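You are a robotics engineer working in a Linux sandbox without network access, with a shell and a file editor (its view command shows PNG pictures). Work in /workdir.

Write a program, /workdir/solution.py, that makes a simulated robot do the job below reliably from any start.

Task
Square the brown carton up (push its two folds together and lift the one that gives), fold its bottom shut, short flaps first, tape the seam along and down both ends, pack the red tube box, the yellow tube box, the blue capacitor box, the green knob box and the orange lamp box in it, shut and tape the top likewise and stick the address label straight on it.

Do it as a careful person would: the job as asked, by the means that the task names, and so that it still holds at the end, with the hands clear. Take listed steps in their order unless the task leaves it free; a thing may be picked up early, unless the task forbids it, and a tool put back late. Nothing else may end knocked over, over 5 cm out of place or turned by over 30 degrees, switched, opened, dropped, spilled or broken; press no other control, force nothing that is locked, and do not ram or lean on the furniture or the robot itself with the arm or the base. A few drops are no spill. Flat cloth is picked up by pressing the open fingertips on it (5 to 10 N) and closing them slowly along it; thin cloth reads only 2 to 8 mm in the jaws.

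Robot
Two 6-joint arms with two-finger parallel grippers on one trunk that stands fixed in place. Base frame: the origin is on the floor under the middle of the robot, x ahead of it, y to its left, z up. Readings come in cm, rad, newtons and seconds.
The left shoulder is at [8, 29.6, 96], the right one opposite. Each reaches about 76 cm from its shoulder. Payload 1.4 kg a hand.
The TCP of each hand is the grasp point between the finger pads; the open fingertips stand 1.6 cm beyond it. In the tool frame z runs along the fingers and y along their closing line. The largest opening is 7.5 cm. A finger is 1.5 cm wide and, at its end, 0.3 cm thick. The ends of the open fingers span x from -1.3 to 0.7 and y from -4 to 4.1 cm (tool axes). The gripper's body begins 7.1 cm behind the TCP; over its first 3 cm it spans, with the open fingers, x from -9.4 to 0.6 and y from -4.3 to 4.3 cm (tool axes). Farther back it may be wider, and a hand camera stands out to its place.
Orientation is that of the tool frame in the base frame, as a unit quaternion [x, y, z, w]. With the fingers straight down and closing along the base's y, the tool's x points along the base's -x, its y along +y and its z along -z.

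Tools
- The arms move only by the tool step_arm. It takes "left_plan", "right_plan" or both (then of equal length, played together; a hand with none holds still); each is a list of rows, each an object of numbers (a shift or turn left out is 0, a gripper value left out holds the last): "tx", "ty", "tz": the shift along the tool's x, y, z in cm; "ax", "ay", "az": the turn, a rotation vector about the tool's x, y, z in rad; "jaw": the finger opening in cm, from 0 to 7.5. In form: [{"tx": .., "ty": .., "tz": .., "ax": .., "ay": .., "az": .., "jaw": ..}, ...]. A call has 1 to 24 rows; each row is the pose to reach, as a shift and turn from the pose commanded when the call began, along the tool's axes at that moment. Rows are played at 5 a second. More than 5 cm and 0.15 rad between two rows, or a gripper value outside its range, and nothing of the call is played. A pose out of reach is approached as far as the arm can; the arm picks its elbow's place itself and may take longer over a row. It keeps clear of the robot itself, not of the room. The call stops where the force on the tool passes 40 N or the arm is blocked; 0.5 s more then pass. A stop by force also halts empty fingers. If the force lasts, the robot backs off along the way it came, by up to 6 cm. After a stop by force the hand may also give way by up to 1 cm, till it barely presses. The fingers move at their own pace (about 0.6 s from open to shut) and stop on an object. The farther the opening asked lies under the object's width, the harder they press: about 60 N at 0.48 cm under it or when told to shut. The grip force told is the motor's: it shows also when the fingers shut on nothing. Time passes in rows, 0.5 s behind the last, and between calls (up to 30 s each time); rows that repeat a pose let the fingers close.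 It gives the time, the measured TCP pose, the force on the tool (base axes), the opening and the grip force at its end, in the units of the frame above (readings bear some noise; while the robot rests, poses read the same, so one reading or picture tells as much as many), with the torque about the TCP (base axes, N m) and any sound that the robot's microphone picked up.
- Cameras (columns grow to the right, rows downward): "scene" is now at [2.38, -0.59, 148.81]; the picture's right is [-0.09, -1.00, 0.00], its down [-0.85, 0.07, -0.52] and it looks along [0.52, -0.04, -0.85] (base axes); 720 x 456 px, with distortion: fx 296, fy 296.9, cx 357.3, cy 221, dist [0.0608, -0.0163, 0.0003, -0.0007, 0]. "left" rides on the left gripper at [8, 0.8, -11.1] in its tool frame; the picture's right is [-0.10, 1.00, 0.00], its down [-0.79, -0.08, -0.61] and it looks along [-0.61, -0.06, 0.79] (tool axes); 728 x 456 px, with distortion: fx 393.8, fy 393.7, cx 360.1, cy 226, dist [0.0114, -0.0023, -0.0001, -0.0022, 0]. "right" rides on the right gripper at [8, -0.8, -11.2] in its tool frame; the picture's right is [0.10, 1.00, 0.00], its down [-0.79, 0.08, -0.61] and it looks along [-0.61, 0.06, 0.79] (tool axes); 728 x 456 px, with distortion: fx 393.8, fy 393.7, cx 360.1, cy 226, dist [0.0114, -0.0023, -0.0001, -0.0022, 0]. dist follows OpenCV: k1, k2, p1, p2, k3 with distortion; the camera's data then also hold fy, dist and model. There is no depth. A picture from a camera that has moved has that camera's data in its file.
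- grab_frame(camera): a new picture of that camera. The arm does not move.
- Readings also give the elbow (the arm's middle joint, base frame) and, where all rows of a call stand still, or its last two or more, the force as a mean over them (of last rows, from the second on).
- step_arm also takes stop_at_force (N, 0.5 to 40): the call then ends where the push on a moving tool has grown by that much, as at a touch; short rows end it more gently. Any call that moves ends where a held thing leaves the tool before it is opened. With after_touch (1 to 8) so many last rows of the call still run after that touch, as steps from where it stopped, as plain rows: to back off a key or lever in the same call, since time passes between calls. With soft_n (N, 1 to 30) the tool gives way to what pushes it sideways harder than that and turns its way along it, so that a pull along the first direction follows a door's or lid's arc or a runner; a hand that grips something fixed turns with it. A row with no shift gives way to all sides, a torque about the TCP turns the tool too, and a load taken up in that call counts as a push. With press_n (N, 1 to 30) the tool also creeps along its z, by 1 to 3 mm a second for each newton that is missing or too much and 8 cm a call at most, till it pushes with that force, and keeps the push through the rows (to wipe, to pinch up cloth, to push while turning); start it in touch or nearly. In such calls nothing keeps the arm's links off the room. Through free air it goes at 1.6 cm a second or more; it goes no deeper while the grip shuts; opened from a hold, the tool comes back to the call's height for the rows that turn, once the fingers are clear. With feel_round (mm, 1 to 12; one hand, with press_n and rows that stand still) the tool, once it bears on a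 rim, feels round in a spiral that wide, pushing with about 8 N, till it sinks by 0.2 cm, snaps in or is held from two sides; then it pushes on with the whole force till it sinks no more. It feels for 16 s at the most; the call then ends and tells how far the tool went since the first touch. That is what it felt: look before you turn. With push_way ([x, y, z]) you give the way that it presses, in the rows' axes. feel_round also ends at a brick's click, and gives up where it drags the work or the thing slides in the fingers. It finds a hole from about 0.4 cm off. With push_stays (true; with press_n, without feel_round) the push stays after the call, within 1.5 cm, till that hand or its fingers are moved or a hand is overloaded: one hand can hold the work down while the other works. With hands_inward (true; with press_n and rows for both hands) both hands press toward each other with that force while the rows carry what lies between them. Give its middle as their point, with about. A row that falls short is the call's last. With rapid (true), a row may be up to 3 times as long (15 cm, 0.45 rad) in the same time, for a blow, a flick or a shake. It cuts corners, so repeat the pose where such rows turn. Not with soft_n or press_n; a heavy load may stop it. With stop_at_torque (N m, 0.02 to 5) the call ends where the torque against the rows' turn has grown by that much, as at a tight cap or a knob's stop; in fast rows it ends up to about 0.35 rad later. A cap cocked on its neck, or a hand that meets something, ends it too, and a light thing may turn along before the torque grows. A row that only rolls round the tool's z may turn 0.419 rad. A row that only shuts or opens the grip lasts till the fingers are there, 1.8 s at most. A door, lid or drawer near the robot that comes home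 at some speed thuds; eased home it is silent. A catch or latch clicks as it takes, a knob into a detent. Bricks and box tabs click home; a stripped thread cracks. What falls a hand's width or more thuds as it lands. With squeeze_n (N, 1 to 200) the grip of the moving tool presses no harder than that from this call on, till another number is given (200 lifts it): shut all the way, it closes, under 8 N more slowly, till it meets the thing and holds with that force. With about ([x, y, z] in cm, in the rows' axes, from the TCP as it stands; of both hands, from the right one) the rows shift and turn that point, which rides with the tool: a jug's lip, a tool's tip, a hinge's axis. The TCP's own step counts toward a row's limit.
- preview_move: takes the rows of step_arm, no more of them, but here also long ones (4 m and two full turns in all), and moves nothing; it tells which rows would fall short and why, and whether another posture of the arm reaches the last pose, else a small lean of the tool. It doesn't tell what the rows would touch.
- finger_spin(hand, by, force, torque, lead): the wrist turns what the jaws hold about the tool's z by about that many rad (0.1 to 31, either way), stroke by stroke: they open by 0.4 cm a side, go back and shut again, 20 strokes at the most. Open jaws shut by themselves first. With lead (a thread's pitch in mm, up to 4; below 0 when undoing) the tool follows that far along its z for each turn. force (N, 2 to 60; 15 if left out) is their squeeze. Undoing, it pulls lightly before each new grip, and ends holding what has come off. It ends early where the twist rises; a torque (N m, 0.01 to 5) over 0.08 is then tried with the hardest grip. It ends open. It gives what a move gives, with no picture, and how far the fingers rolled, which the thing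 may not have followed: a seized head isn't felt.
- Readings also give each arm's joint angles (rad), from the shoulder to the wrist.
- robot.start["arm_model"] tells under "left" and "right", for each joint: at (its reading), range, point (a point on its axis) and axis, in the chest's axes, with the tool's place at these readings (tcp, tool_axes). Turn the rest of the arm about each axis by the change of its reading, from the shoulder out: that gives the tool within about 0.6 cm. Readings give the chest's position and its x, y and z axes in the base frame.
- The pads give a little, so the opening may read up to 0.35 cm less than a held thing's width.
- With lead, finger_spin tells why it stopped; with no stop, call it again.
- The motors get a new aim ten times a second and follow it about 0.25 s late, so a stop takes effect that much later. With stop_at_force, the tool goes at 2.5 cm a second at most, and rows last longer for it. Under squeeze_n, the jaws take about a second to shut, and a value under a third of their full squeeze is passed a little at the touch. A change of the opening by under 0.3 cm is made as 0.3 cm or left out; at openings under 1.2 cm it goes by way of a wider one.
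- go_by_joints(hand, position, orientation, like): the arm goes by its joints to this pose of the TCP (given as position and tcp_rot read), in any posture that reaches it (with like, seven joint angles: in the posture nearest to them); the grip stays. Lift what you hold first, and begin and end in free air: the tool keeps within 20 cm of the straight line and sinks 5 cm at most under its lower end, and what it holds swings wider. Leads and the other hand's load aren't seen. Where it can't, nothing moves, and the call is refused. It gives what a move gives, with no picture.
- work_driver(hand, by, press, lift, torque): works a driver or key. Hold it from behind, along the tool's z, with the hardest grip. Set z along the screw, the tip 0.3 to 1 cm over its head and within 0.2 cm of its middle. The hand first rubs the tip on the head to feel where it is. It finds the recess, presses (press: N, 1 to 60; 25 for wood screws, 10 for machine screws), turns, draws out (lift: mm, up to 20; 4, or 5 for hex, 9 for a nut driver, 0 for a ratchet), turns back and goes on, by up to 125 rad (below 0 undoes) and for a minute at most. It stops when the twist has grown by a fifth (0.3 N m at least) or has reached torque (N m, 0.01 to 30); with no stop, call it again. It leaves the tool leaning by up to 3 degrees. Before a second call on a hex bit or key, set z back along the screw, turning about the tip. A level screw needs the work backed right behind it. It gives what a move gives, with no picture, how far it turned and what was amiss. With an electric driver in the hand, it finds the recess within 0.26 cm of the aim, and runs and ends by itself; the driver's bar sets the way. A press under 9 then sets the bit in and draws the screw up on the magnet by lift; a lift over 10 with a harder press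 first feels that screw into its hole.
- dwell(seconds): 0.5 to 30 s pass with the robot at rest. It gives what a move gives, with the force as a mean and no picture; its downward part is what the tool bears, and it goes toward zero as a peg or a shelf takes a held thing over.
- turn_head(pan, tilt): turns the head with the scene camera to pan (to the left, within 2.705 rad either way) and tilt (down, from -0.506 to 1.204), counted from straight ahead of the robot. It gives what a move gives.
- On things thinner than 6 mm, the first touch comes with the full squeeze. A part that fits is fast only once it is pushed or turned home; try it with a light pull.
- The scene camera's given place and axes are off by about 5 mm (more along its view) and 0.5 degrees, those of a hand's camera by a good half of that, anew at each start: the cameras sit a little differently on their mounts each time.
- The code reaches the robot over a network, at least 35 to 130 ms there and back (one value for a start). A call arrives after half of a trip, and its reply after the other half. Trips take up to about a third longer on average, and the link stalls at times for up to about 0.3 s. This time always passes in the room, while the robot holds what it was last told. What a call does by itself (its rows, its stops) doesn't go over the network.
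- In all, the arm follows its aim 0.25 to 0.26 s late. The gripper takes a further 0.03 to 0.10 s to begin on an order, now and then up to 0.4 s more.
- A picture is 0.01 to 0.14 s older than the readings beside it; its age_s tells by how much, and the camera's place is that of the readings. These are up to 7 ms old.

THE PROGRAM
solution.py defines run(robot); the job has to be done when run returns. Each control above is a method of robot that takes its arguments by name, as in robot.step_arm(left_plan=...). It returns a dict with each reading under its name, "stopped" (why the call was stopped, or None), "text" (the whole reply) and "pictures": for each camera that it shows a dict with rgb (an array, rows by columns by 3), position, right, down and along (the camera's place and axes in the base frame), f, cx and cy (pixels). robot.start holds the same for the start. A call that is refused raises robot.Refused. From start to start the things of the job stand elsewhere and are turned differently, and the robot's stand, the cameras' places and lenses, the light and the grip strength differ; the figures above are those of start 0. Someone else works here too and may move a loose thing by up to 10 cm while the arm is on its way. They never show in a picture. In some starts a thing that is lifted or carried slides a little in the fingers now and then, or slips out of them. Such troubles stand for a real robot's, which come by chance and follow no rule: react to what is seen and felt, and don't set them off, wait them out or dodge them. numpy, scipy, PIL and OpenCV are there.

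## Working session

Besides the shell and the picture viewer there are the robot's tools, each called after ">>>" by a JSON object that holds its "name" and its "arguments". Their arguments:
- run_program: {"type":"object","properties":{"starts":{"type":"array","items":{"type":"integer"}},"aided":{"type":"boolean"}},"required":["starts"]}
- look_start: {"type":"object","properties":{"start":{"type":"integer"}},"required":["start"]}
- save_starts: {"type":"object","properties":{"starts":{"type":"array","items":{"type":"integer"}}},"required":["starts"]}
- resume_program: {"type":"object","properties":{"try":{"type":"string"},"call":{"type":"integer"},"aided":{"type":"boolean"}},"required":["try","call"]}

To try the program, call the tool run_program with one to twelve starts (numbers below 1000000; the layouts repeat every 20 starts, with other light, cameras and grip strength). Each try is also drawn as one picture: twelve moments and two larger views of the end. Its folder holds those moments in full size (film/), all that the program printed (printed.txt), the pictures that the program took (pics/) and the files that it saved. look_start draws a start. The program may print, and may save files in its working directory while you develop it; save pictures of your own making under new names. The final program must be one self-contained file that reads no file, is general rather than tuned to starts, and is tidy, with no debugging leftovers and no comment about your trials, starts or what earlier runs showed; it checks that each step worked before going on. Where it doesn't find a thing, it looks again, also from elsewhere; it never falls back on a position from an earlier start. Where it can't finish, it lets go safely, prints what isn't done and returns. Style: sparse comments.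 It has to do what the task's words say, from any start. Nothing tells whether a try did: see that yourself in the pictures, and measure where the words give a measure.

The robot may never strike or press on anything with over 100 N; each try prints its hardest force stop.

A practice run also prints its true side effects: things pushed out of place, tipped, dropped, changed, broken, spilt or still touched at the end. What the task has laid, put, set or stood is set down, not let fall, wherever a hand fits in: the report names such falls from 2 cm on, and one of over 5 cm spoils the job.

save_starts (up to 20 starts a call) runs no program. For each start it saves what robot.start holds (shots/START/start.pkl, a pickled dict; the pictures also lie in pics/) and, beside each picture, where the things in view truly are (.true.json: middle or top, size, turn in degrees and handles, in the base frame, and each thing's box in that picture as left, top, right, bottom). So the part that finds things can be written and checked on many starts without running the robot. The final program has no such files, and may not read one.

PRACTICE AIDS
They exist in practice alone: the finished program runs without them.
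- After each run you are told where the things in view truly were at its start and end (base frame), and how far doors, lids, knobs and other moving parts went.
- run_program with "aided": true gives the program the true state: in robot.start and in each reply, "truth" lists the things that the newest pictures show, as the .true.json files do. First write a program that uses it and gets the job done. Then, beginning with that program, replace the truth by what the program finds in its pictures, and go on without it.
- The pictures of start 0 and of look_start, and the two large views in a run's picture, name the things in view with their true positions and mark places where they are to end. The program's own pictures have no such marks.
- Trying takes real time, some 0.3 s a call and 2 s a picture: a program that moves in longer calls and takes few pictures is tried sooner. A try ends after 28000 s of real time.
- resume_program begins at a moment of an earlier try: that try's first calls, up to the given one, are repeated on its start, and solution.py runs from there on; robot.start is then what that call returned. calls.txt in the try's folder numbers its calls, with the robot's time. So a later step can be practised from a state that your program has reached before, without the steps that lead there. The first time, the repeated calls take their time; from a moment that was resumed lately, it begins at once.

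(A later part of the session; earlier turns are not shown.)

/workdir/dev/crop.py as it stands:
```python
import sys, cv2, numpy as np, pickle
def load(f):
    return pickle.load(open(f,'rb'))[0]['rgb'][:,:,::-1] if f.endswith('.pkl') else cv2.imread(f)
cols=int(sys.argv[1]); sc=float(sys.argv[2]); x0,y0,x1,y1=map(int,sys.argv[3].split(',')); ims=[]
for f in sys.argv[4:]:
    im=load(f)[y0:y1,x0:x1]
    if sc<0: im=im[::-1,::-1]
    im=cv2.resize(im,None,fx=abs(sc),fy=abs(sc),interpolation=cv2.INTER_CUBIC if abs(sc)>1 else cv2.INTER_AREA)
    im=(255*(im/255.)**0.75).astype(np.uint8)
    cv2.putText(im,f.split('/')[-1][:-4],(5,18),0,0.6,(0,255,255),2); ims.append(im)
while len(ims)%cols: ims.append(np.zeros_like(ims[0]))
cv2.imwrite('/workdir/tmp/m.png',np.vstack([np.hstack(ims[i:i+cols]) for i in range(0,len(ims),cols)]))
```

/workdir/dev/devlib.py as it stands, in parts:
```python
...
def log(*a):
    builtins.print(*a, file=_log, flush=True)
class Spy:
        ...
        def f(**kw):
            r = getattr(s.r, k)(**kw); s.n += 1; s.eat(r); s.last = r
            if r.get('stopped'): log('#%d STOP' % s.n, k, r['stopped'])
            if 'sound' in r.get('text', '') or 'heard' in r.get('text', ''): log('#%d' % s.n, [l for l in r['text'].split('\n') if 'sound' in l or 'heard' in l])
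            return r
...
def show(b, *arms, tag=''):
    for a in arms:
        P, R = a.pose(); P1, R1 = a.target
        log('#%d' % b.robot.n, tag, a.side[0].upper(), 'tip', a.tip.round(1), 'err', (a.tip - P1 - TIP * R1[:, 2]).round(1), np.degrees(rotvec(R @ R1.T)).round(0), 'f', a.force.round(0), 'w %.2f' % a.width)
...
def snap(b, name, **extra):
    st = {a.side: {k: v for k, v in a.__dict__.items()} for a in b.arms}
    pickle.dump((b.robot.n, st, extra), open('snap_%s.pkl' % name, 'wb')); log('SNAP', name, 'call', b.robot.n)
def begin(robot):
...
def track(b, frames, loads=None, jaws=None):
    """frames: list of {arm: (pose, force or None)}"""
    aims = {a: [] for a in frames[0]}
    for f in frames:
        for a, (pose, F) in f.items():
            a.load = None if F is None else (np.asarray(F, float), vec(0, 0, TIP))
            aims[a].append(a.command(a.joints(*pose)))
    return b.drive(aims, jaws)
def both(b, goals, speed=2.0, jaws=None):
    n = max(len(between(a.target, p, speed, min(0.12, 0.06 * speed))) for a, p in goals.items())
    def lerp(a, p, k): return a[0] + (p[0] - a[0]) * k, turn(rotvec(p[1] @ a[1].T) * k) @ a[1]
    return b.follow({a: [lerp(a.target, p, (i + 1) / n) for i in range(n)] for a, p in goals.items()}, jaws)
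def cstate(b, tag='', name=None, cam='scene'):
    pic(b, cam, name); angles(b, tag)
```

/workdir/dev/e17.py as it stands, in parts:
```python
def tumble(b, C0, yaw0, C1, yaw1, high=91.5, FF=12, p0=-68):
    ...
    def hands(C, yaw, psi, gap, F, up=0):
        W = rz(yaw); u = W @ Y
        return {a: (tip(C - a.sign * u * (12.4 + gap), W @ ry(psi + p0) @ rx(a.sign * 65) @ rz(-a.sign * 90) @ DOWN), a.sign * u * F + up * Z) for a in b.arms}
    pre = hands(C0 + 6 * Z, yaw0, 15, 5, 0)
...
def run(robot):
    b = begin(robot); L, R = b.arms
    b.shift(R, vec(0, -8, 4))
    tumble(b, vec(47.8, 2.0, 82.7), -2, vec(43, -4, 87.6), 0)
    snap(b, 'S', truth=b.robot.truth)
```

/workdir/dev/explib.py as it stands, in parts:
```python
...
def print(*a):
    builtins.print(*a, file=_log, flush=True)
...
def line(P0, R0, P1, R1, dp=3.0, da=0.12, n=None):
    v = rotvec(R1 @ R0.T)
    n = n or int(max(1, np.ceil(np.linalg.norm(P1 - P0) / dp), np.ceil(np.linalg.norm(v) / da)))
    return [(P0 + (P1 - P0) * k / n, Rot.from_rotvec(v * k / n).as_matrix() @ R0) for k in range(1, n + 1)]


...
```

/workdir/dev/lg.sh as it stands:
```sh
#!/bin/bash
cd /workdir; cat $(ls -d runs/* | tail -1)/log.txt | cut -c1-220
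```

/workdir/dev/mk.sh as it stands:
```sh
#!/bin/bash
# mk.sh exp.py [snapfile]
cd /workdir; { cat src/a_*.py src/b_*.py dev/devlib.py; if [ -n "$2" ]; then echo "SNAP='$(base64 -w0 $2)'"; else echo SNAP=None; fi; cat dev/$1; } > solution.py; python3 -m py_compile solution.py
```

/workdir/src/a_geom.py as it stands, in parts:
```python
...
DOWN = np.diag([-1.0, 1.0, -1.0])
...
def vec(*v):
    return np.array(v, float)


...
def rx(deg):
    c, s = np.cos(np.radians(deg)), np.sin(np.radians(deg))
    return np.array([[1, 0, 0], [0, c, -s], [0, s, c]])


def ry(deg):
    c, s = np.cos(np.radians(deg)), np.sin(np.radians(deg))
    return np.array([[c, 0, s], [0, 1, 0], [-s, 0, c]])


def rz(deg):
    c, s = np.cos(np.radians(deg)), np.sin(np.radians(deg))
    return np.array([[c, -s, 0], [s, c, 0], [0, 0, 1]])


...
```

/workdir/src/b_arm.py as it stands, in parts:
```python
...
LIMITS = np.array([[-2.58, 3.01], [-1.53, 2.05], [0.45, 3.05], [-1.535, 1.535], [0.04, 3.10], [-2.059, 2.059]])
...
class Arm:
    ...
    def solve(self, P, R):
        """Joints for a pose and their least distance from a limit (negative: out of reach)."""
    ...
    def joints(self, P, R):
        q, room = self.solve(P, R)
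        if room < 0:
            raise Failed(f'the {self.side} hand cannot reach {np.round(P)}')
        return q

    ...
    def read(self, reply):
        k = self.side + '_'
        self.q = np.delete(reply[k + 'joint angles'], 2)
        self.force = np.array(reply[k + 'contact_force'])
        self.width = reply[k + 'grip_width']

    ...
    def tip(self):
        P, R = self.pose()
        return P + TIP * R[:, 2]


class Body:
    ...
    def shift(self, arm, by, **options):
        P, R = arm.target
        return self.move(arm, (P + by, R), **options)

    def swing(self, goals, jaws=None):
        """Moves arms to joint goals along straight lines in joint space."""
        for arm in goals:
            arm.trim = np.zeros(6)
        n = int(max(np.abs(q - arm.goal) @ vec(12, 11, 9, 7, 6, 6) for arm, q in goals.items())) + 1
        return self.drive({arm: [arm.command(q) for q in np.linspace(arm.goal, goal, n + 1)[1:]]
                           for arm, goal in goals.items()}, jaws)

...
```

View /workdir/tmp/m.png

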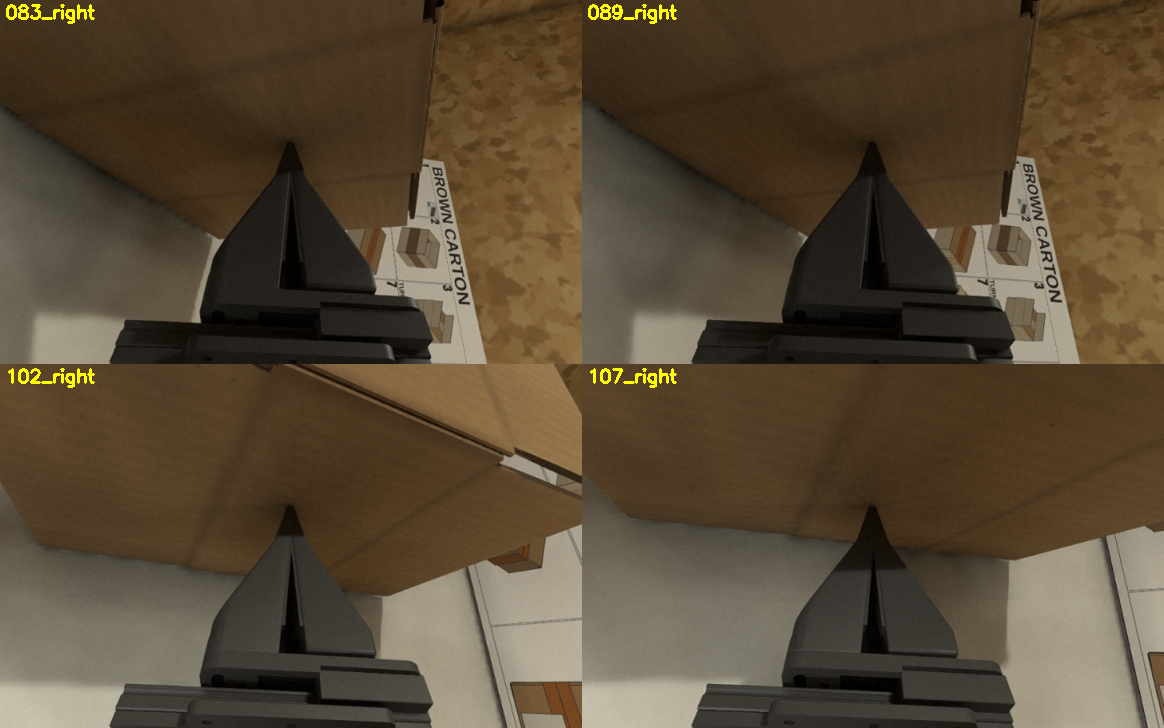

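```bash
cd /workdir; cat dev/env.py | head -30; cat > tmp/t5.py <<'E'
exec(open('dev/env.py').read())
for a in (L,R): a.offset=np.zeros(6); a.bias=np.zeros(3)
for beta in (76,80,84):
  for p0 in (-100,-85,-70,-55):
    row=[]
    for cx0,cx1 in ((48,43),(42,40)):
      for cy in (-4,0,4):
        m=9;w=None
        for s in np.linspace(0,1,12):
            r=np.clip((s-.1)/.8,0,1); C=vec(cx0+(cx1-cx0)*r,cy,np.interp(s,[0,.25,.75,1],[82.7,91.5,91.5,87.6]))
            for a in (L,R):
                q,room=a.solve(*tip(C-a.sign*Y*12.4,ry(p0+90*r)@rx(a.sign*beta)@rz(-a.sign*90)@DOWN))
                if room<m: m=room; w=np.argmin(np.minimum(q-LIMITS[:,0],LIMITS[:,1]-q))+1
        row.append('%4.0f(%d)'%(np.degrees(m),w))
    print(beta,p0,*row)
E
python3 tmp/t5.py
```

```text
import glob,pickle,sys
for f in sorted(glob.glob('/workdir/src/[ab]_*.py')): exec(open(f).read())
np.set_printoptions(precision=2, suppress=True, linewidth=170)
L,R=Arm('left'),Arm('right')
def lastrun(): return sorted(glob.glob('/workdir/runs/*'))[-1]
def ld(n,d=None): return pickle.load(open(f'{d or lastrun()}/{n}.pkl','rb'))
def things(tr): return {t['name']:t for t in (tr['things'] if isinstance(tr,dict) else tr)}
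def truecam(d,side):
    p,tr,arms=d
    if side=='scene': return np.array(p['position']),np.column_stack([p['right'],p['down'],p['along']])
    A=L if side=='left' else R
    q,off,w=arms[side]; A.offset,A.bias=off if len(off)==2 else (OFF10[side],BIAS10[side])
    P,Q=A.pose(q); P0,Q0=A.chain(q)[:2]
    C=np.column_stack([p['right'],p['down'],p['along']]); c=np.array(p['position'])
    return P+Q@Q0.T@(c-P0), Q@Q0.T@C
def projd(d,side,pts):
    c,C=truecam(d,side); p=d[0]
    K=np.array([[p['f'],0,p['cx']],[0,p['fy'],p['cy']],[0,0,1]])
    return cv2.projectPoints((np.atleast_2d(pts)-c)@C,np.zeros(3),np.zeros(3),K,np.array(p['dist'],float))[0][:,0]
def poly(im,d,side,pts,col=(0,255,0),closed=True):
    pts=np.array(pts,float); 
    if closed: pts=np.vstack([pts,pts[:1]])
    pts=np.vstack([np.linspace(a,b,8) for a,b in zip(pts,pts[1:])])
    c,C=truecam(d,side); v=(pts-c)@C; ok=(v[:,2]>1)&(np.abs(v[:,0]/v[:,2])<1.6)&(np.abs(v[:,1]/v[:,2])<1.2)
    if ok.sum()>1: cv2.polylines(im,[np.int32(projd(d,side,pts[ok])*16)],False,col,1,cv2.LINE_AA,4)
def bgr(d): return np.ascontiguousarray(d[0]['rgb'][:,:,::-1])
OFF10 = {'left': np.radians([0.3, 0, -0.4, -2.4, 2.0, -0.7]), 'right': np.radians([0.25, 0, -0.2, 2.0, 0.7, 5.8])}
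BIAS10 = {'left': vec(-1.3, -0.42, -0.1), 'right': vec(0.7, -0.32, -0.25)}
76 -100  -17(4)   -9(4)  -17(4)  -33(4)  -22(4)  -33(4)
76 -85    5(5)   10(4)    5(5)   -5(4)   -3(4)   -5(4)
76 -70    5(5)   10(5)    5(5)    5(5)   10(5)    5(5)
76 -55   -1(4)   10(5)   -1(4)    3(4)   10(5)    3(4)
80 -100  -24(4)   -7(4)  -24(4)  -47(4)  -20(4)  -47(4)
80 -85    1(5)    6(5)    1(5)   -2(4)    0(4)   -2(4)
80 -70    2(6)    6(5)    2(6)   -1(6)    6(5)   -1(6)
80 -55   -4(4)    6(5)   -4(4)   -1(6)    6(5)   -1(6)
84 -100  -82(4)   -5(4)  -82(4)  -64(4)  -18(4)  -64(4)
84 -85  -11(6)    2(5)  -11(6)  -17(4)    2(5)  -17(4)
84 -70  -17(6)    2(5)  -17(6)  -21(6)    2(5)  -21(6)
84 -55  -22(6)    3(5)  -22(6)  -27(6)    3(5)  -27(6)
```

```bash
cd /workdir; sed -e 's/rx(a.sign \* 65)/rx(a.sign * 78)/' -e 's/vec(43, -4, 87.6)/vec(43, 0, 87.6)/' -e 's/FF=12/FF=10/' dev/e17.py > dev/e21.py; dev/mk.sh e21.py runs/014_start10/snap_free.pkl
```

```text
(no output)
```

>>> {"name": "resume_program", "arguments": {"try": "014_start10", "call": 55, "aided": true}}

```text
start 10: the program ran to its end; ended at 119 s after 14 calls; force stops 0; side effects: none; picture: runs/029_start10/film.png
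truly, at the start (base frame, cm): brown carton middle [49.0, -0.7, 74.2], turned -90.0 degrees; red tube box middle [36.5, 17.1, 76.0], turned -71.0 degrees; brown carton inside top [44.5, -0.7, 82.8], turned -90.0 degrees; yellow tube box middle [49.8, 18.7, 76.0], turned -156.0 degrees; blue capacitor box middle [56.7, 34.2, 75.5], turned 75.0 degrees; green knob box middle [59.4, 24.4, 75.6], turned -100.0 degrees; orange lamp box middle [38.5, -36.7, 75.5], turned -170.0 degrees; address label middle [68.5, 20.8, 81.5], turned -90.0 degrees; brown carton back bottom flap middle [39.6, -17.7, 75.2], turned to 0.0 degrees (shut 90.0, open 0.0); brown carton front bottom flap middle [39.6, -0.7, 74.2], turned to 0.0 degrees (shut 90.0, open 0.0); brown carton left bottom flap middle [40.0, 2.8, 74.9], turned to 0.0 degrees (shut 90.0, open 0.0); brown carton back wall middle [49.0, -17.7, 75.2], turned to 178.0 degrees (shut 90.0, open 0.0); brown carton left wall middle [49.0, 2.8, 74.9], turned to 2.0 degrees (shut 90.0, open 0.0); brown carton back top flap middle [58.4, -17.7, 75.2], turned to 0.0 degrees (shut 90.0, open 0.0); brown carton left top flap middle [58.0, 2.8, 74.9], turned to 0.0 degrees (shut 90.0, open 0.0); brown carton front top flap middle [58.4, -0.7, 74.2], turned to 0.0 degrees (shut 90.0, open 0.0)
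truly, at the end (base frame, cm): brown carton middle [32.8, -0.1, 87.6], turned -84.0 degrees; red tube box middle [36.6, 27.8, 76.0], turned -92.0 degrees; brown carton inside top [41.4, 0.8, 92.1], turned -84.0 degrees; yellow tube box middle [56.9, 22.3, 76.0], turned -165.0 degrees; blue capacitor box middle [56.7, 34.2, 75.5], turned 75.0 degrees; green knob box middle [62.1, 24.1, 75.6], turned -75.0 degrees; orange lamp box middle [38.5, -36.7, 75.5], turned -170.0 degrees; address label middle [68.5, 20.8, 81.5], turned -90.0 degrees; brown carton right bottom flap middle [42.8, -12.3, 96.6], turned to 0.0 degrees (shut 90.0, open 0.0); brown carton right wall middle [42.8, -12.3, 87.6], turned to 83.2 degrees (shut 90.0, open 0.0); brown carton left bottom flap middle [40.2, 12.0, 96.6], turned to -0.0 degrees (shut 90.0, open 0.0); brown carton left wall middle [40.2, 12.0, 87.6], turned to 83.2 degrees (shut 90.0, open 0.0); brown carton right top flap middle [42.8, -12.3, 78.7], turned to -0.0 degrees (shut 90.0, open 0.0); brown carton left top flap middle [40.2, 12.0, 78.7], turned to 0.0 degrees (shut 90.0, open 0.0); brown carton back bottom flap middle [50.2, -0.2, 97.0], turned to 0.0 degrees (shut 90.0, open 0.0); brown carton back wall middle [50.2, -0.2, 87.6], turned to 96.8 degrees (shut 90.0, open 0.0)
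truly, parts that move: brown carton back bottom flap turns from 90 (shut) to 0 (open) degrees: 0 at the start, 0 to 0 on the way, 0 at the end; brown carton front bottom flap turns from 90 (shut) to 0 (open) degrees: 0 at the start, 0 to 0 on the way, 0 at the end; brown carton left bottom flap turns from 90 (shut) to 0 (open) degrees: 0 at the start, 0 to 0 on the way, -0 at the end; brown carton back wall turns from 90 (shut) to 0 (open) degrees: 178 at the start, 90.2 to 178 on the way, 96.8 at the end; brown carton left wall turns from 90 (shut) to 0 (open) degrees: 2 at the start, 2 to 89.8 on the way, 83.2 at the end; brown carton back top flap turns from 90 (shut) to 0 (open) degrees: 0 at the start, 0 to 0 on the way, 0 at the end; brown carton left top flap turns from 90 (shut) to 0 (open) degrees: 0 at the start, 0 to 0 on the way, 0 at the end; brown carton front top flap turns from 90 (shut) to 0 (open) degrees: 0 at the start, 0 to 0 on the way, 0 at the end
```

```bash
cd /workdir; dev/lg.sh; d=$(ls -d runs/* | tail -1); python3 dev/crop.py 3 1 170,60,560,330 $d/pics/*scene.png
```

```text
#60 held L tip [49.2 14.7 85.3] err [0.9 0.3 2.6] [-0. -9. -1.] f [ 1.  8. 10.] w 7.44
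#60 held R tip [47.7 -9.6 83.2] err [0.3 0.8 0.5] [ 0. -1.  0.] f [-3. -8.  5.] w 7.47
   held CARTON ([47.8, 2.6, 74.2], -92.0, 0) bbf=0.0 btf=0.0 bw=90.2 lbf=0.0 ltf=0.0 lw=89.8 rbf=-0.0 rtf=-0.0 rw=89.8
   mid CARTON ([37.8, 1.3, 85.3], -86.0, 44) btf=0.0 bw=96.1 lbf=0.0 ltf=0.0 lw=83.9 rbf=-0.0 rtf=-0.0 rw=83.9
#64 turned L tip [43.1 12.  89. ] err [ 0.1 -0.4  0.4] [-0. -1. -1.] f [-8.  5.  3.] w 7.51
#64 turned R tip [ 43.6 -12.3  89.4] err [0.6 0.1 0.8] [ 1. -2. -0.] f [-2. -4.  2.] w 7.47
   turned CARTON ([33.2, 0.0, 89.9], -84.0, 88) btf=0.0 bw=97.4 lbf=0.0 ltf=0.0 lw=82.6 rbf=-0.0 rtf=-0.0 rw=82.6
#66 down L tip [42.8 12.  86.7] err [-0.2 -0.4 -0.6] [ 1.  0. -1.] f [-8.  4.  2.] w 7.51
#66 down R tip [ 43.3 -12.3  87. ] err [ 0.3  0.1 -0.3] [-0. -2.  0.] f [-5. -1.  2.] w 7.47
   down CARTON ([32.9, 0.0, 87.9], -84.0, 90) btf=0.0 bw=97.1 lbf=0.0 ltf=0.0 lw=82.9 rbf=-0.0 rtf=-0.0 rw=82.9
   free CARTON ([32.8, -0.1, 87.6], -84.0, 90) bbf=0.0 bw=96.8 lbf=-0.0 ltf=0.0 lw=83.2 rbf=0.0 rtf=-0.0 rw=83.2
SNAP S call 69
```

View /workdir/tmp/m.png

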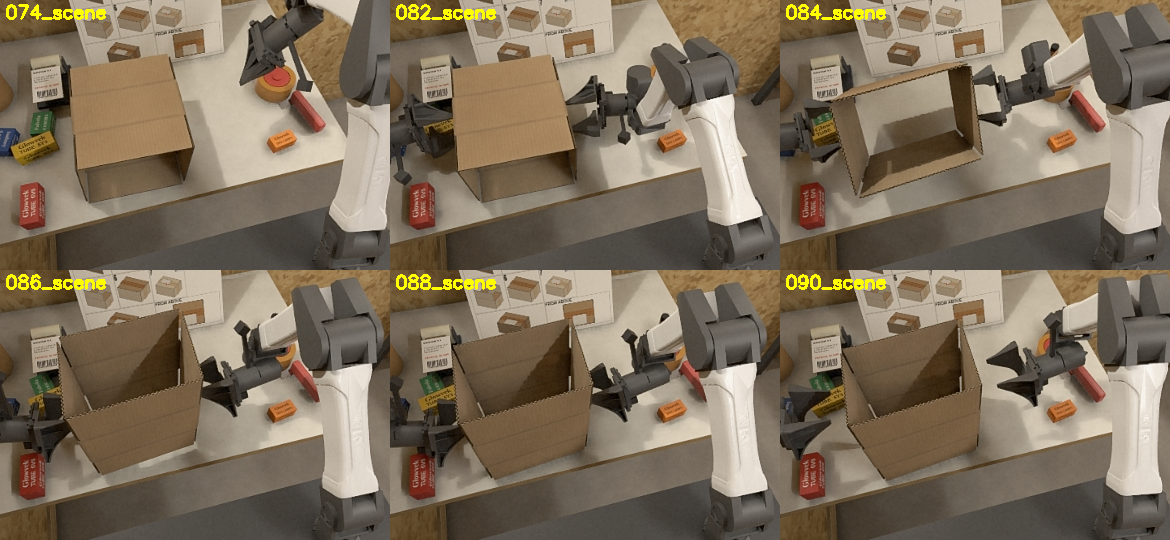

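```bash
cd /workdir
cat > dev/e22.py <<'E'
def run(robot):
    b = begin(robot); L, R = b.arms
    H = {L: vec(40.2, 12.0, 92.3), R: vec(42.8, -12.3, 92.3)}
    def hand(a, th, r=6.5, up=0):
        beta = np.interp(th, [0, 90], [60, 35]); s, c = np.sin(np.radians(th)), np.cos(np.radians(th))
        n = vec(0, -a.sign * c, s)
        return tip(H[a] + r * vec(0, a.sign * s, c) + (0.4 + up) * n, ry(-5) @ rx(a.sign * beta) @ rz(a.sign * 90) @ DOWN), None
    for a in b.arms: log(np.degrees([a.solve(*hand(a, t)[0])[1] for t in (-20, 0, 45, 90, 140)]))
    b.shift(L, vec(0, 6, 6)); b.shift(R, vec(0, -6, 6))
    b.swing({a: a.joints(*hand(a, 0, 9, 6)[0]) for a in b.arms}, {L: 0, R: 0})
    both(b, {a: hand(a, 0, 6.5, 2)[0] for a in b.arms}, 1.5)
    def arc(t0, t1): track(b, [{a: hand(a, t) for a in b.arms} for t in np.linspace(t0, t1, int(abs(t1 - t0) / 7) + 1)])
    arc(-15, 90); show(b, L, R); cstate(b, '90')
    arc(90, 20); cstate(b, 'rel')
    arc(20, 120); show(b, L, R); cstate(b, '120')
    arc(120, 45); cstate(b, 'rel')
    arc(45, 150); show(b, L, R); cstate(b, '150')
    arc(150, 70); cstate(b, 'rel')
    both(b, {a: hand(a, 70, 6.5, 10)[0] for a in b.arms}, 1.5)
    b.robot.dwell(seconds=15); cstate(b, '15 s')
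    snap(b, 'short', truth=b.robot.truth)
E
dev/mk.sh e22.py runs/029_start10/snap_S.pkl
```

```text
(no output)
```

>>> {"name": "resume_program", "arguments": {"try": "029_start10", "call": 69, "aided": true}}

```text
start 10: the program crashed; ended at 119 s after 0 calls; force stops 0; side effects: none; picture: runs/030_start10/film.png
truly, at the start (base frame, cm): brown carton middle [49.0, -0.7, 74.2], turned -90.0 degrees; red tube box middle [36.5, 17.1, 76.0], turned -71.0 degrees; brown carton inside top [44.5, -0.7, 82.8], turned -90.0 degrees; yellow tube box middle [49.8, 18.7, 76.0], turned -156.0 degrees; blue capacitor box middle [56.7, 34.2, 75.5], turned 75.0 degrees; green knob box middle [59.4, 24.4, 75.6], turned -100.0 degrees; orange lamp box middle [38.5, -36.7, 75.5], turned -170.0 degrees; address label middle [68.5, 20.8, 81.5], turned -90.0 degrees; brown carton back bottom flap middle [39.6, -17.7, 75.2], turned to 0.0 degrees (shut 90.0, open 0.0); brown carton front bottom flap middle [39.6, -0.7, 74.2], turned to 0.0 degrees (shut 90.0, open 0.0); brown carton left bottom flap middle [40.0, 2.8, 74.9], turned to 0.0 degrees (shut 90.0, open 0.0); brown carton back wall middle [49.0, -17.7, 75.2], turned to 178.0 degrees (shut 90.0, open 0.0); brown carton left wall middle [49.0, 2.8, 74.9], turned to 2.0 degrees (shut 90.0, open 0.0); brown carton back top flap middle [58.4, -17.7, 75.2], turned to 0.0 degrees (shut 90.0, open 0.0); brown carton left top flap middle [58.0, 2.8, 74.9], turned to 0.0 degrees (shut 90.0, open 0.0); brown carton front top flap middle [58.4, -0.7, 74.2], turned to 0.0 degrees (shut 90.0, open 0.0)
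truly, at the end (base frame, cm): brown carton middle [32.8, -0.1, 87.6], turned -84.0 degrees; red tube box middle [36.6, 27.8, 76.0], turned -92.0 degrees; brown carton inside top [41.4, 0.8, 92.1], turned -84.0 degrees; yellow tube box middle [56.9, 22.3, 76.0], turned -165.0 degrees; blue capacitor box middle [56.7, 34.2, 75.5], turned 75.0 degrees; green knob box middle [62.1, 24.1, 75.6], turned -75.0 degrees; orange lamp box middle [38.5, -36.7, 75.5], turned -170.0 degrees; address label middle [68.5, 20.8, 81.5], turned -90.0 degrees; brown carton right bottom flap middle [42.8, -12.3, 96.6], turned to 0.0 degrees (shut 90.0, open 0.0); brown carton right wall middle [42.8, -12.3, 87.6], turned to 83.2 degrees (shut 90.0, open 0.0); brown carton left bottom flap middle [40.2, 12.0, 96.6], turned to -0.0 degrees (shut 90.0, open 0.0); brown carton left wall middle [40.2, 12.0, 87.6], turned to 83.2 degrees (shut 90.0, open 0.0); brown carton right top flap middle [42.8, -12.3, 78.7], turned to -0.0 degrees (shut 90.0, open 0.0); brown carton left top flap middle [40.2, 12.0, 78.7], turned to 0.0 degrees (shut 90.0, open 0.0); brown carton back bottom flap middle [50.2, -0.2, 97.0], turned to 0.0 degrees (shut 90.0, open 0.0); brown carton back wall middle [50.2, -0.2, 87.6], turned to 96.8 degrees (shut 90.0, open 0.0)
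truly, parts that move: brown carton back bottom flap turns from 90 (shut) to 0 (open) degrees: 0 at the start, 0 to 0 on the way, 0 at the end; brown carton front bottom flap turns from 90 (shut) to 0 (open) degrees: 0 at the start, 0 to 0 on the way, 0 at the end; brown carton left bottom flap turns from 90 (shut) to 0 (open) degrees: 0 at the start, 0 to 0 on the way, -0 at the end; brown carton back wall turns from 90 (shut) to 0 (open) degrees: 178 at the start, 90.2 to 178 on the way, 96.8 at the end; brown carton left wall turns from 90 (shut) to 0 (open) degrees: 2 at the start, 2 to 89.8 on the way, 83.2 at the end; brown carton back top flap turns from 90 (shut) to 0 (open) degrees: 0 at the start, 0 to 0 on the way, 0 at the end; brown carton left top flap turns from 90 (shut) to 0 (open) degrees: 0 at the start, 0 to 0 on the way, 0 at the end; brown carton front top flap turns from 90 (shut) to 0 (open) degrees: 0 at the start, 0 to 0 on the way, 0 at the end
Traceback (most recent call last):
  File "solution.py", line 350, in run
    b.shift(L, vec(0, 6, 6)); b.shift(R, vec(0, -6, 6))
    ~~~~~~~^^^^^^^^^^^^^^^^^
  File "solution.py", line 228, in shift
    return self.move(arm, (P + by, R), **options)
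           ~~~~~~~~~^^^^^^^^^^^^^^^^^^^^^^^^^^^^^
  File "solution.py", line 224, in move
    return self.follow({arm: path[1:]}, None if jaw is None else {arm: jaw}, **options)
           ~~~~~~~~~~~^^^^^^^^^^^^^^^^^^^^^^^^^^^^^^^^^^^^^^^^^^^^^^^^^^^^^^^^^^^^^^^^^
  File "solution.py", line 216, in follow
    joints = {arm: [arm.joints(*pose) for pose in path] for arm, path in paths.items()}
                    ~~~~~~~~~~^^^^^^^
  File "solution.py", line 131, in joints
    raise Failed(f'the {self.side} hand cannot reach {np.round(P)}')
<run_path>.Failed: the left hand cannot reach [43. 20. 94.]
```

```bash
cd /workdir; dev/lg.sh; d=$(ls -d runs/* | tail -1); python3 dev/crop.py 4 0.8 170,60,560,330 $d/pics/*scene.png
```

```text
[25.21 26.73 37.41 39.84 49.81]
[27.39 28.19 41.45 43.46 50.31]
```

View /workdir/tmp/m.png

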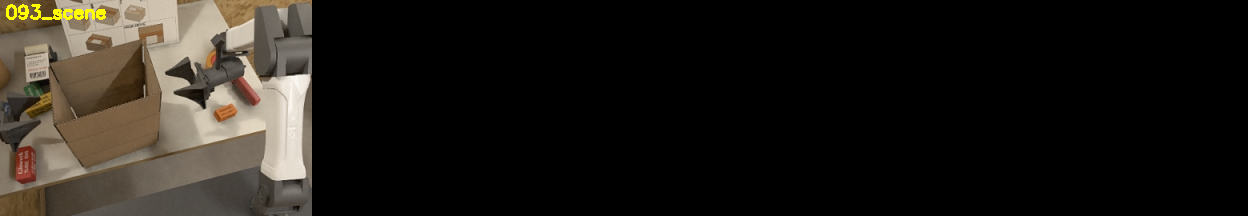

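```bash
cd /workdir; cat > dev/dry.py <<'E'
import os,sys,traceback
os.chdir('/workdir/tmp')
g={'__name__':'x'}; exec(compile(open('/workdir/solution.py').read(),'/workdir/solution.py','exec'),g)
np=g['np']
class Mock:
    Refused=RuntimeError; start={}
    def __getattr__(s,k): return lambda **kw:{'pictures':{kw.get('camera'):None},'stopped':None}
worst={}
def drive(s,aims,jaws=None,**o):
    for a in aims: a.q=a.goal.copy(); a.aim=aims[a][-1]
g['Body'].drive=drive; g['Body'].settle=lambda *a,**k:None
oj=g['Arm'].joints
def joints(s,P,R):
    q,room=s.solve(P,R); f=[x for x in traceback.extract_stack() if x.name not in('joints','follow','move','track','both','shift','<listcomp>','<dictcomp>')][-1]
    if room<0.05:
        k=(s.side,f.line[:70]); j=np.argmin(np.minimum(q-g['LIMITS'][:,0],g['LIMITS'][:,1]-q))+1
        if k not in worst or room<worst[k][0]: worst[k]=(room,j,P.round())
    return q
g['Arm'].joints=joints
for k in ('pic','cstate','angles','snap','show'): g[k]=lambda *a,**k:None
try: g['run'](Mock())
except Exception: print(''.join(traceback.format_exc().splitlines(True)[-4:]))
for k,v in worst.items(): print('IK',k,'%.0f q%d'%(np.degrees(v[0]),v[1]),v[2])
E
echo '[ -n "$2" ] && python3 dev/dry.py' >> dev/mk.sh
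sed -i 's/b.shift(L, vec(0, 6, 6)); b.shift(R, vec(0, -6, 6))/both(b, {a: tip(H[a] + [0, -9 * a.sign, 3], ry(-5) @ rx(a.sign * 60) @ rz(-a.sign * 90) @ DOWN) for a in b.arms})/' dev/e22.py; dev/mk.sh e22.py runs/029_start10/snap_S.pkl
```

```text
(no output)
```

>>> {"name": "resume_program", "arguments": {"try": "029_start10", "call": 69, "aided": true}}

```text
start 10: the program ran to its end; ended at 166 s after 19 calls; force stops 0; side effects: none; picture: runs/031_start10/film.png
truly, at the start (base frame, cm): brown carton middle [49.0, -0.7, 74.2], turned -90.0 degrees; red tube box middle [36.5, 17.1, 76.0], turned -71.0 degrees; brown carton inside top [44.5, -0.7, 82.8], turned -90.0 degrees; yellow tube box middle [49.8, 18.7, 76.0], turned -156.0 degrees; blue capacitor box middle [56.7, 34.2, 75.5], turned 75.0 degrees; green knob box middle [59.4, 24.4, 75.6], turned -100.0 degrees; orange lamp box middle [38.5, -36.7, 75.5], turned -170.0 degrees; address label middle [68.5, 20.8, 81.5], turned -90.0 degrees; brown carton back bottom flap middle [39.6, -17.7, 75.2], turned to 0.0 degrees (shut 90.0, open 0.0); brown carton front bottom flap middle [39.6, -0.7, 74.2], turned to 0.0 degrees (shut 90.0, open 0.0); brown carton left bottom flap middle [40.0, 2.8, 74.9], turned to 0.0 degrees (shut 90.0, open 0.0); brown carton back wall middle [49.0, -17.7, 75.2], turned to 178.0 degrees (shut 90.0, open 0.0); brown carton left wall middle [49.0, 2.8, 74.9], turned to 2.0 degrees (shut 90.0, open 0.0); brown carton back top flap middle [58.4, -17.7, 75.2], turned to 0.0 degrees (shut 90.0, open 0.0); brown carton left top flap middle [58.0, 2.8, 74.9], turned to 0.0 degrees (shut 90.0, open 0.0); brown carton front top flap middle [58.4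, -0.7, 74.2], turned to 0.0 degrees (shut 90.0, open 0.0)
truly, at the end (base frame, cm): brown carton middle [32.7, -1.2, 87.6], turned -82.0 degrees; red tube box middle [36.6, 27.8, 76.0], turned -92.0 degrees; brown carton inside top [41.3, -0.1, 92.1], turned -82.0 degrees; yellow tube box middle [56.9, 22.3, 76.0], turned -165.0 degrees; blue capacitor box middle [56.7, 34.2, 75.5], turned 75.0 degrees; green knob box middle [62.1, 24.1, 75.6], turned -75.0 degrees; orange lamp box middle [38.5, -36.7, 75.5], turned -170.0 degrees; address label middle [68.5, 20.8, 81.5], turned -90.0 degrees; brown carton right bottom flap middle [42.6, -8.4, 93.8], turned to 70.2 degrees (shut 90.0, open 0.0); brown carton left bottom flap middle [40.1, 7.7, 93.8], turned to 70.1 degrees (shut 90.0, open 0.0); brown carton back bottom flap middle [50.1, 0.5, 97.0], turned to -1.5 degrees (shut 90.0, open 0.0); brown carton front bottom flap middle [32.6, -1.2, 97.0], turned to -1.5 degrees (shut 90.0, open 0.0); brown carton left wall middle [39.7, 11.7, 87.6], turned to 87.7 degrees (shut 90.0, open 0.0); brown carton back wall middle [50.0, 0.5, 87.6], turned to 92.3 degrees (shut 90.0, open 0.0); brown carton left top flap middle [39.7, 11.7, 78.7], turned to 0.0 degrees (shut 90.0, open 0.0); brown carton back top flap middle [49.9, 0.4, 78.3], turned to 1.0 degrees (shut 90.0, open 0.0)
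truly, parts that move: brown carton back bottom flap turns from 90 (shut) to 0 (open) degrees: 0 at the start, -3.2 to 0 on the way, -1.5 at the end; brown carton front bottom flap turns from 90 (shut) to 0 (open) degrees: 0 at the start, -2.9 to 0 on the way, -1.5 at the end; brown carton left bottom flap turns from 90 (shut) to 0 (open) degrees: 0 at the start, 0 to 133.3 on the way, 70.1 at the end; brown carton back wall turns from 90 (shut) to 0 (open) degrees: 178 at the start, 92.2 to 178 on the way, 92.3 at the end; brown carton left wall turns from 90 (shut) to 0 (open) degrees: 2 at the start, 2 to 87.8 on the way, 87.7 at the end; brown carton back top flap turns from 90 (shut) to 0 (open) degrees: 0 at the start, 0 to 1 on the way, 1 at the end; brown carton left top flap turns from 90 (shut) to 0 (open) degrees: 0 at the start, 0 to 0 on the way, 0 at the end; brown carton front top flap turns from 90 (shut) to 0 (open) degrees: 0 at the start, 0 to 0 on the way, 0 at the end
```

```bash
cd /workdir; dev/lg.sh; d=$(ls -d runs/* | tail -1); python3 dev/crop.py 4 0.8 170,60,560,330 $d/pics/*scene.png
```

```text
[25.21 26.73 37.41 39.84 49.81]
[27.39 28.19 41.45 43.46 50.31]
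#74  L tip [41.7  6.2 94.3] err [1.5 0.7 1.6] [-0. -4.  2.] f [-7.  7.  4.] w 0.00
#74  R tip [43.9 -6.9 94.3] err [ 1.1 -1.1  1.6] [-1. -2. -2.] f [-6. -7.  5.] w 0.00
   90 CARTON ([33.5, -0.9, 87.6], -84.0, 90) bbf=-3.2 bw=93.2 fbf=-2.8 lbf=71.1 lw=86.8 rbf=72.3 rtf=-0.0 rw=86.8
   rel CARTON ([32.6, -0.9, 87.6], -82.0, 90) bbf=-1.5 bw=93.7 fbf=-1.5 lbf=34.8 lw=86.3 rbf=35.8 rtf=-0.0 rw=86.3
#78  L tip [41.1  5.  90.7] err [ 0.9 -1.2  1.3] [-3. -2. -1.] f [ 0. -2.  6.] w 0.00
#78  R tip [43.4 -5.4 90.7] err [0.6 1.1 1.3] [ 3. -2.  1.] f [-1.  2.  6.] w 0.00
   120 CARTON ([33.1, -1.2, 87.6], -82.0, 90) bbf=-1.5 bw=92.2 fbf=-1.5 lbf=106.9 lw=87.8 rbf=107.7 rtf=-0.0 rw=87.8
   rel CARTON ([32.7, -1.2, 87.6], -82.0, 90) bbf=-1.5 bw=92.3 fbf=-1.5 lbf=55.1 lw=87.7 rbf=55.6 rtf=-0.0 rw=87.7
#82  L tip [40.9  6.5 88.2] err [ 0.7 -1.9  1.3] [-4. -3. -2.] f [ 0. -3.  4.] w 0.00
#82  R tip [43.2 -7.1 88.4] err [0.4 1.6 1.5] [ 4. -2.  2.] f [7. 6. 2.] w 0.00
   150 CARTON ([33.0, -1.2, 87.6], -82.0, 90) bbf=-1.5 bw=92.2 lbf=133.3 ltf=0.0 lw=87.8 rbf=133.3 rtf=-0.0 rw=87.8
   rel CARTON ([32.7, -1.2, 87.6], -82.0, 90) bbf=-1.5 bw=92.3 fbf=-1.5 lbf=70.3 lw=87.7 rbf=71.0 rtf=-0.0 rw=87.7
   15 s CARTON ([32.7, -1.2, 87.6], -82.0, 90) bbf=-1.5 bw=92.3 fbf=-1.5 lbf=70.1 ltf=0.0 lw=87.7 rbf=70.2 rw=87.7
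SNAP short call 88
```

View /workdir/tmp/m.png

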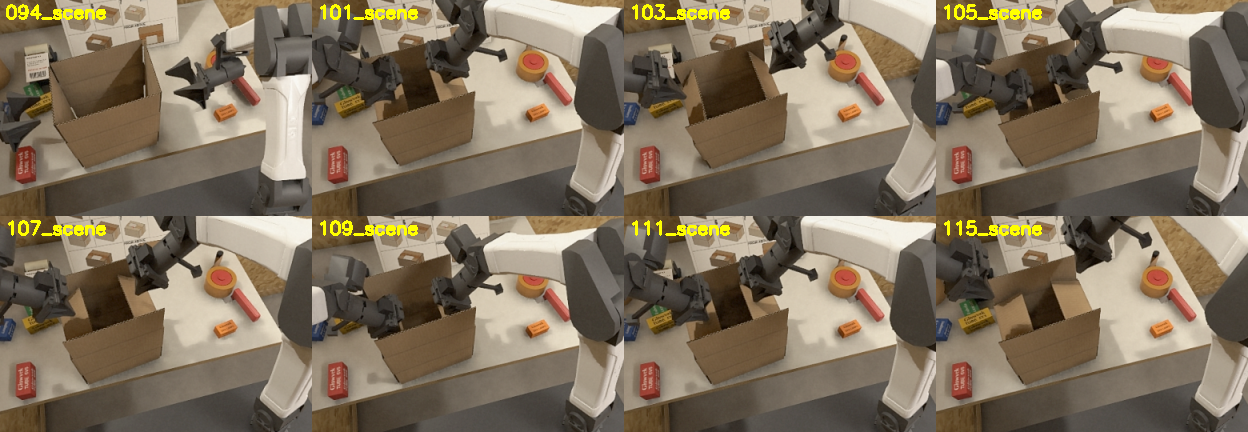

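```bash
cd /workdir; cat dev/e14.py dev/e16.py | cut -c1-260; ls runs/019_start10/pics runs/020_start10/pics
```

```text
RO = vec(14.15, -5.05, 0)
gp, gr = vec(-4.2, -1.7, -0.5), ry(-20) @ rz(180) @ DOWN
def gpose(c, tilt, yaw=135):
    t = rz(yaw) @ X
    Rg = turn(np.radians(tilt) * np.cross(Z, t)) @ np.column_stack([-Z, -t, np.cross(Z, t)])
    return c + Rg @ (gp - RO), Rg @ gr
def rep(b, tag):
    R = b.right; P, Q = R.pose(); Rg = Q @ gr.T
    log('#%d' % b.robot.n, tag, 'roller', (P + Rg @ (RO - gp)).round(1), 'rot', np.degrees(rotvec(Q @ R.target[1].T)).round(0), 'f', R.force.round(0), 'w', R.width)
def run(robot):
    b = begin(robot); L, R = b.arms
    t = rz(135) @ X; S = vec(54, -24, 0)
    if 'gun' not in b.extra:
        G0, GR = vec(53.4, -43.3, 76.9), rz(10)
        g1, r1 = vec(-6.3, -1.7, 0), ry(-20) @ DOWN
        P, Q = G0 + GR @ g1, GR @ r1
        b.swing({R: R.joints(P - 8 * Q[:, 2], Q), L: L.joints(*tip([56, 2, 84], rz(-80) @ ry(-35) @ DOWN))}, {R: 5.5})
        b.move(R, (P, Q), speed=1); b.jaw(R, 0)
        b.move(L, tip([56, 2, 74.6], L.target[1]), speed=1); ramp(b, {L: [0, 0, -8]})
        R.load = (vec(0, 0, 4), r1.T @ (vec(3, 0, 0) - g1))
        G1, GR1 = vec(47, -43, 76.9), rz(65)
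        b.move(R, (P + 6 * Z, Q), (G1 + GR1 @ g1 + 6 * Z, GR1 @ r1), (G1 + GR1 @ g1, GR1 @ r1), speed=1.5); R.load = None
        b.shift(R, vec(0, 0, -0.2)); b.jaw(R, 5.5); b.shift(R, vec(0, 0, 9))
        P, Q = G1 + GR1 @ gp, GR1 @ gr
        b.swing({R: R.joints(P + 8 * Z, Q)}); pic(b, 'right', 'g0'); g = b.robot.seen.get('red tape gun'); log(g)
        P, Q = g['centre'] + rz(g['yaw']) @ gp, rz(g['yaw']) @ gr
        b.move(R, (P + 4 * Z, Q), speed=1); b.settle(R); b.move(R, (P, Q), speed=1); show(b, R); b.jaw(R, 0); show(b, R); pic(b, 'right', 'g1'); log(b.robot.seen.get('red tape gun'))
        R.load = (vec(0, 0, 4), gr.T @ (vec(3, 0, 0) - gp))
        b.shift(R, vec(0, 0, 7), speed=1.5); b.shift(R, vec(-10, 2, 10))
        b.swing({R: R.joints(*gpose(S + 84 * Z, 15))}); show(b, R); b.settle(R, rounds=3); show(b, R); log('trim', np.degrees(R.trim), 'unit', np.degrees(R.yielding(R.q, *R.load)))
        pic(b, 'right', 'g3'); log(b.robot.seen.get('red tape gun')); pic(b, 'scene', 's3'); rep(b, 'up'); pic(b, 'left', 'l3')
        snap(b, 'gun', gun=1)
    for z in (78, 77, 76, 75, 74):
        b.move(R, gpose(S + z * Z, 15), speed=0.5); rep(b, 'z%d' % z)
    pic(b, 'left', 'l4'); log(b.robot.seen.get('red tape gun'))
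    for d in (3, 6, 9, 12):
        b.move(R, gpose(S + d * t + 74 * Z, 15), speed=0.7); rep(b, 'd%d' % d)
    pic(b, 'left', 'l5'); pic(b, 'scene', 's5'); log(list(b.robot.seen))
    snap(b, 'laid', gun=1)
    for a in (0, -15, -30):
        b.move(R, gpose(S + 12 * t + 75 * Z, a), speed=1); rep(b, 't%d' % a)
    pic(b, 'left', 'l6')
    for k in range(1, 6):
        b.move(R, gpose(S + (12 + 0.7 * k) * t + (75.5 + 1.2 * k) * Z, -30), speed=0.5); rep(b, 'lift%d' % k); pic(b, 'left', 'u%d' % k)
    pic(b, 'scene', 's7')
RO = vec(14.15, -5.05, 0)
gp, gr = vec(-4.2, -1.7, -0.5), ry(-20) @ rz(180) @ DOWN
def gpose(c, tilt, yaw=135):
    t = rz(yaw) @ X
    Rg = turn(np.radians(tilt) * np.cross(Z, t)) @ np.column_stack([-Z, -t, np.cross(Z, t)])
    return c + Rg @ (gp - RO), Rg @ gr
def rep(b, tag):
    R = b.right; P, Q = R.pose(); Rg = Q @ gr.T
    log('#%d' % b.robot.n, tag, 'roller', (P + Rg @ (RO - gp)).round(1), 'rot', np.degrees(rotvec(Q @ R.target[1].T)).round(0), 'f', R.force.round(0), 'w', R.width)
def run(robot):
    b = begin(robot); L, R = b.arms
    t = rz(135) @ X; S = vec(54, -24, 0)
    R.weight, R.load = R.load, None; at = gr.T @ (RO - gp)
    b.move(R, gpose(S + 76.3 * Z, 15), speed=0.7); rep(b, 'down')
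    for i, F in enumerate((5, 9, 14)):
        ramp(b, {R: -F * Z}, at=at); rep(b, 'F%d' % F)
        b.move(R, gpose(S + 5 * (i + 1) * t + 76.3 * Z, 15), speed=0.5); rep(b, 'd')
        pic(b, 'left', 'l%d' % F); pic(b, 'scene', 's%d' % F)
    log(b.robot.last['text'][:1500]); log(list(b.robot.seen))
    snap(b, 'laid')
    ramp(b, {R: -5 * Z}, at=at)
    for a in (0, -15, -30):
        b.move(R, gpose(S + 15 * t + 76.3 * Z, a), speed=1); rep(b, 't%d' % a)
    pic(b, 'left', 'l6'); ramp(b, {R: 0 * Z}, at=at)
    for k in range(1, 6):
        b.move(R, gpose(S + (15 + 0.7 * k) * t + (76.3 + 1.2 * k) * Z, -30), speed=0.5); rep(b, 'lift%d' % k); pic(b, 'left', 'u%d' % k)
    pic(b, 'scene', 's7')
runs/019_start10/pics:
019_scene.json
019_scene.png
036_right.json
036_right.png
043_right.json
043_right.png
053_right.json
053_right.png
054_scene.json
054_scene.png
055_left.json
055_left.png
062_left.json
062_left.png
068_left.json
068_left.png
069_scene.json
069_scene.png
073_left.json
073_left.png
076_left.json
076_left.png
078_left.json
078_left.png
080_left.json
080_left.png
082_left.json
082_left.png
084_left.json
084_left.png
085_scene.json
085_scene.png

runs/020_start10/pics:
056_left.json
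056_left.png
061_left.json
061_left.png
062_scene.json
062_scene.png
065_left.json
065_left.png
066_scene.json
066_scene.png
069_left.json
069_left.png
070_scene.json
070_scene.png
076_left.json
076_left.png
079_left.json
079_left.png
082_left.json
082_left.png
084_left.json
084_left.png
086_left.json
086_left.png
088_left.json
088_left.png
089_scene.json
089_scene.png
```

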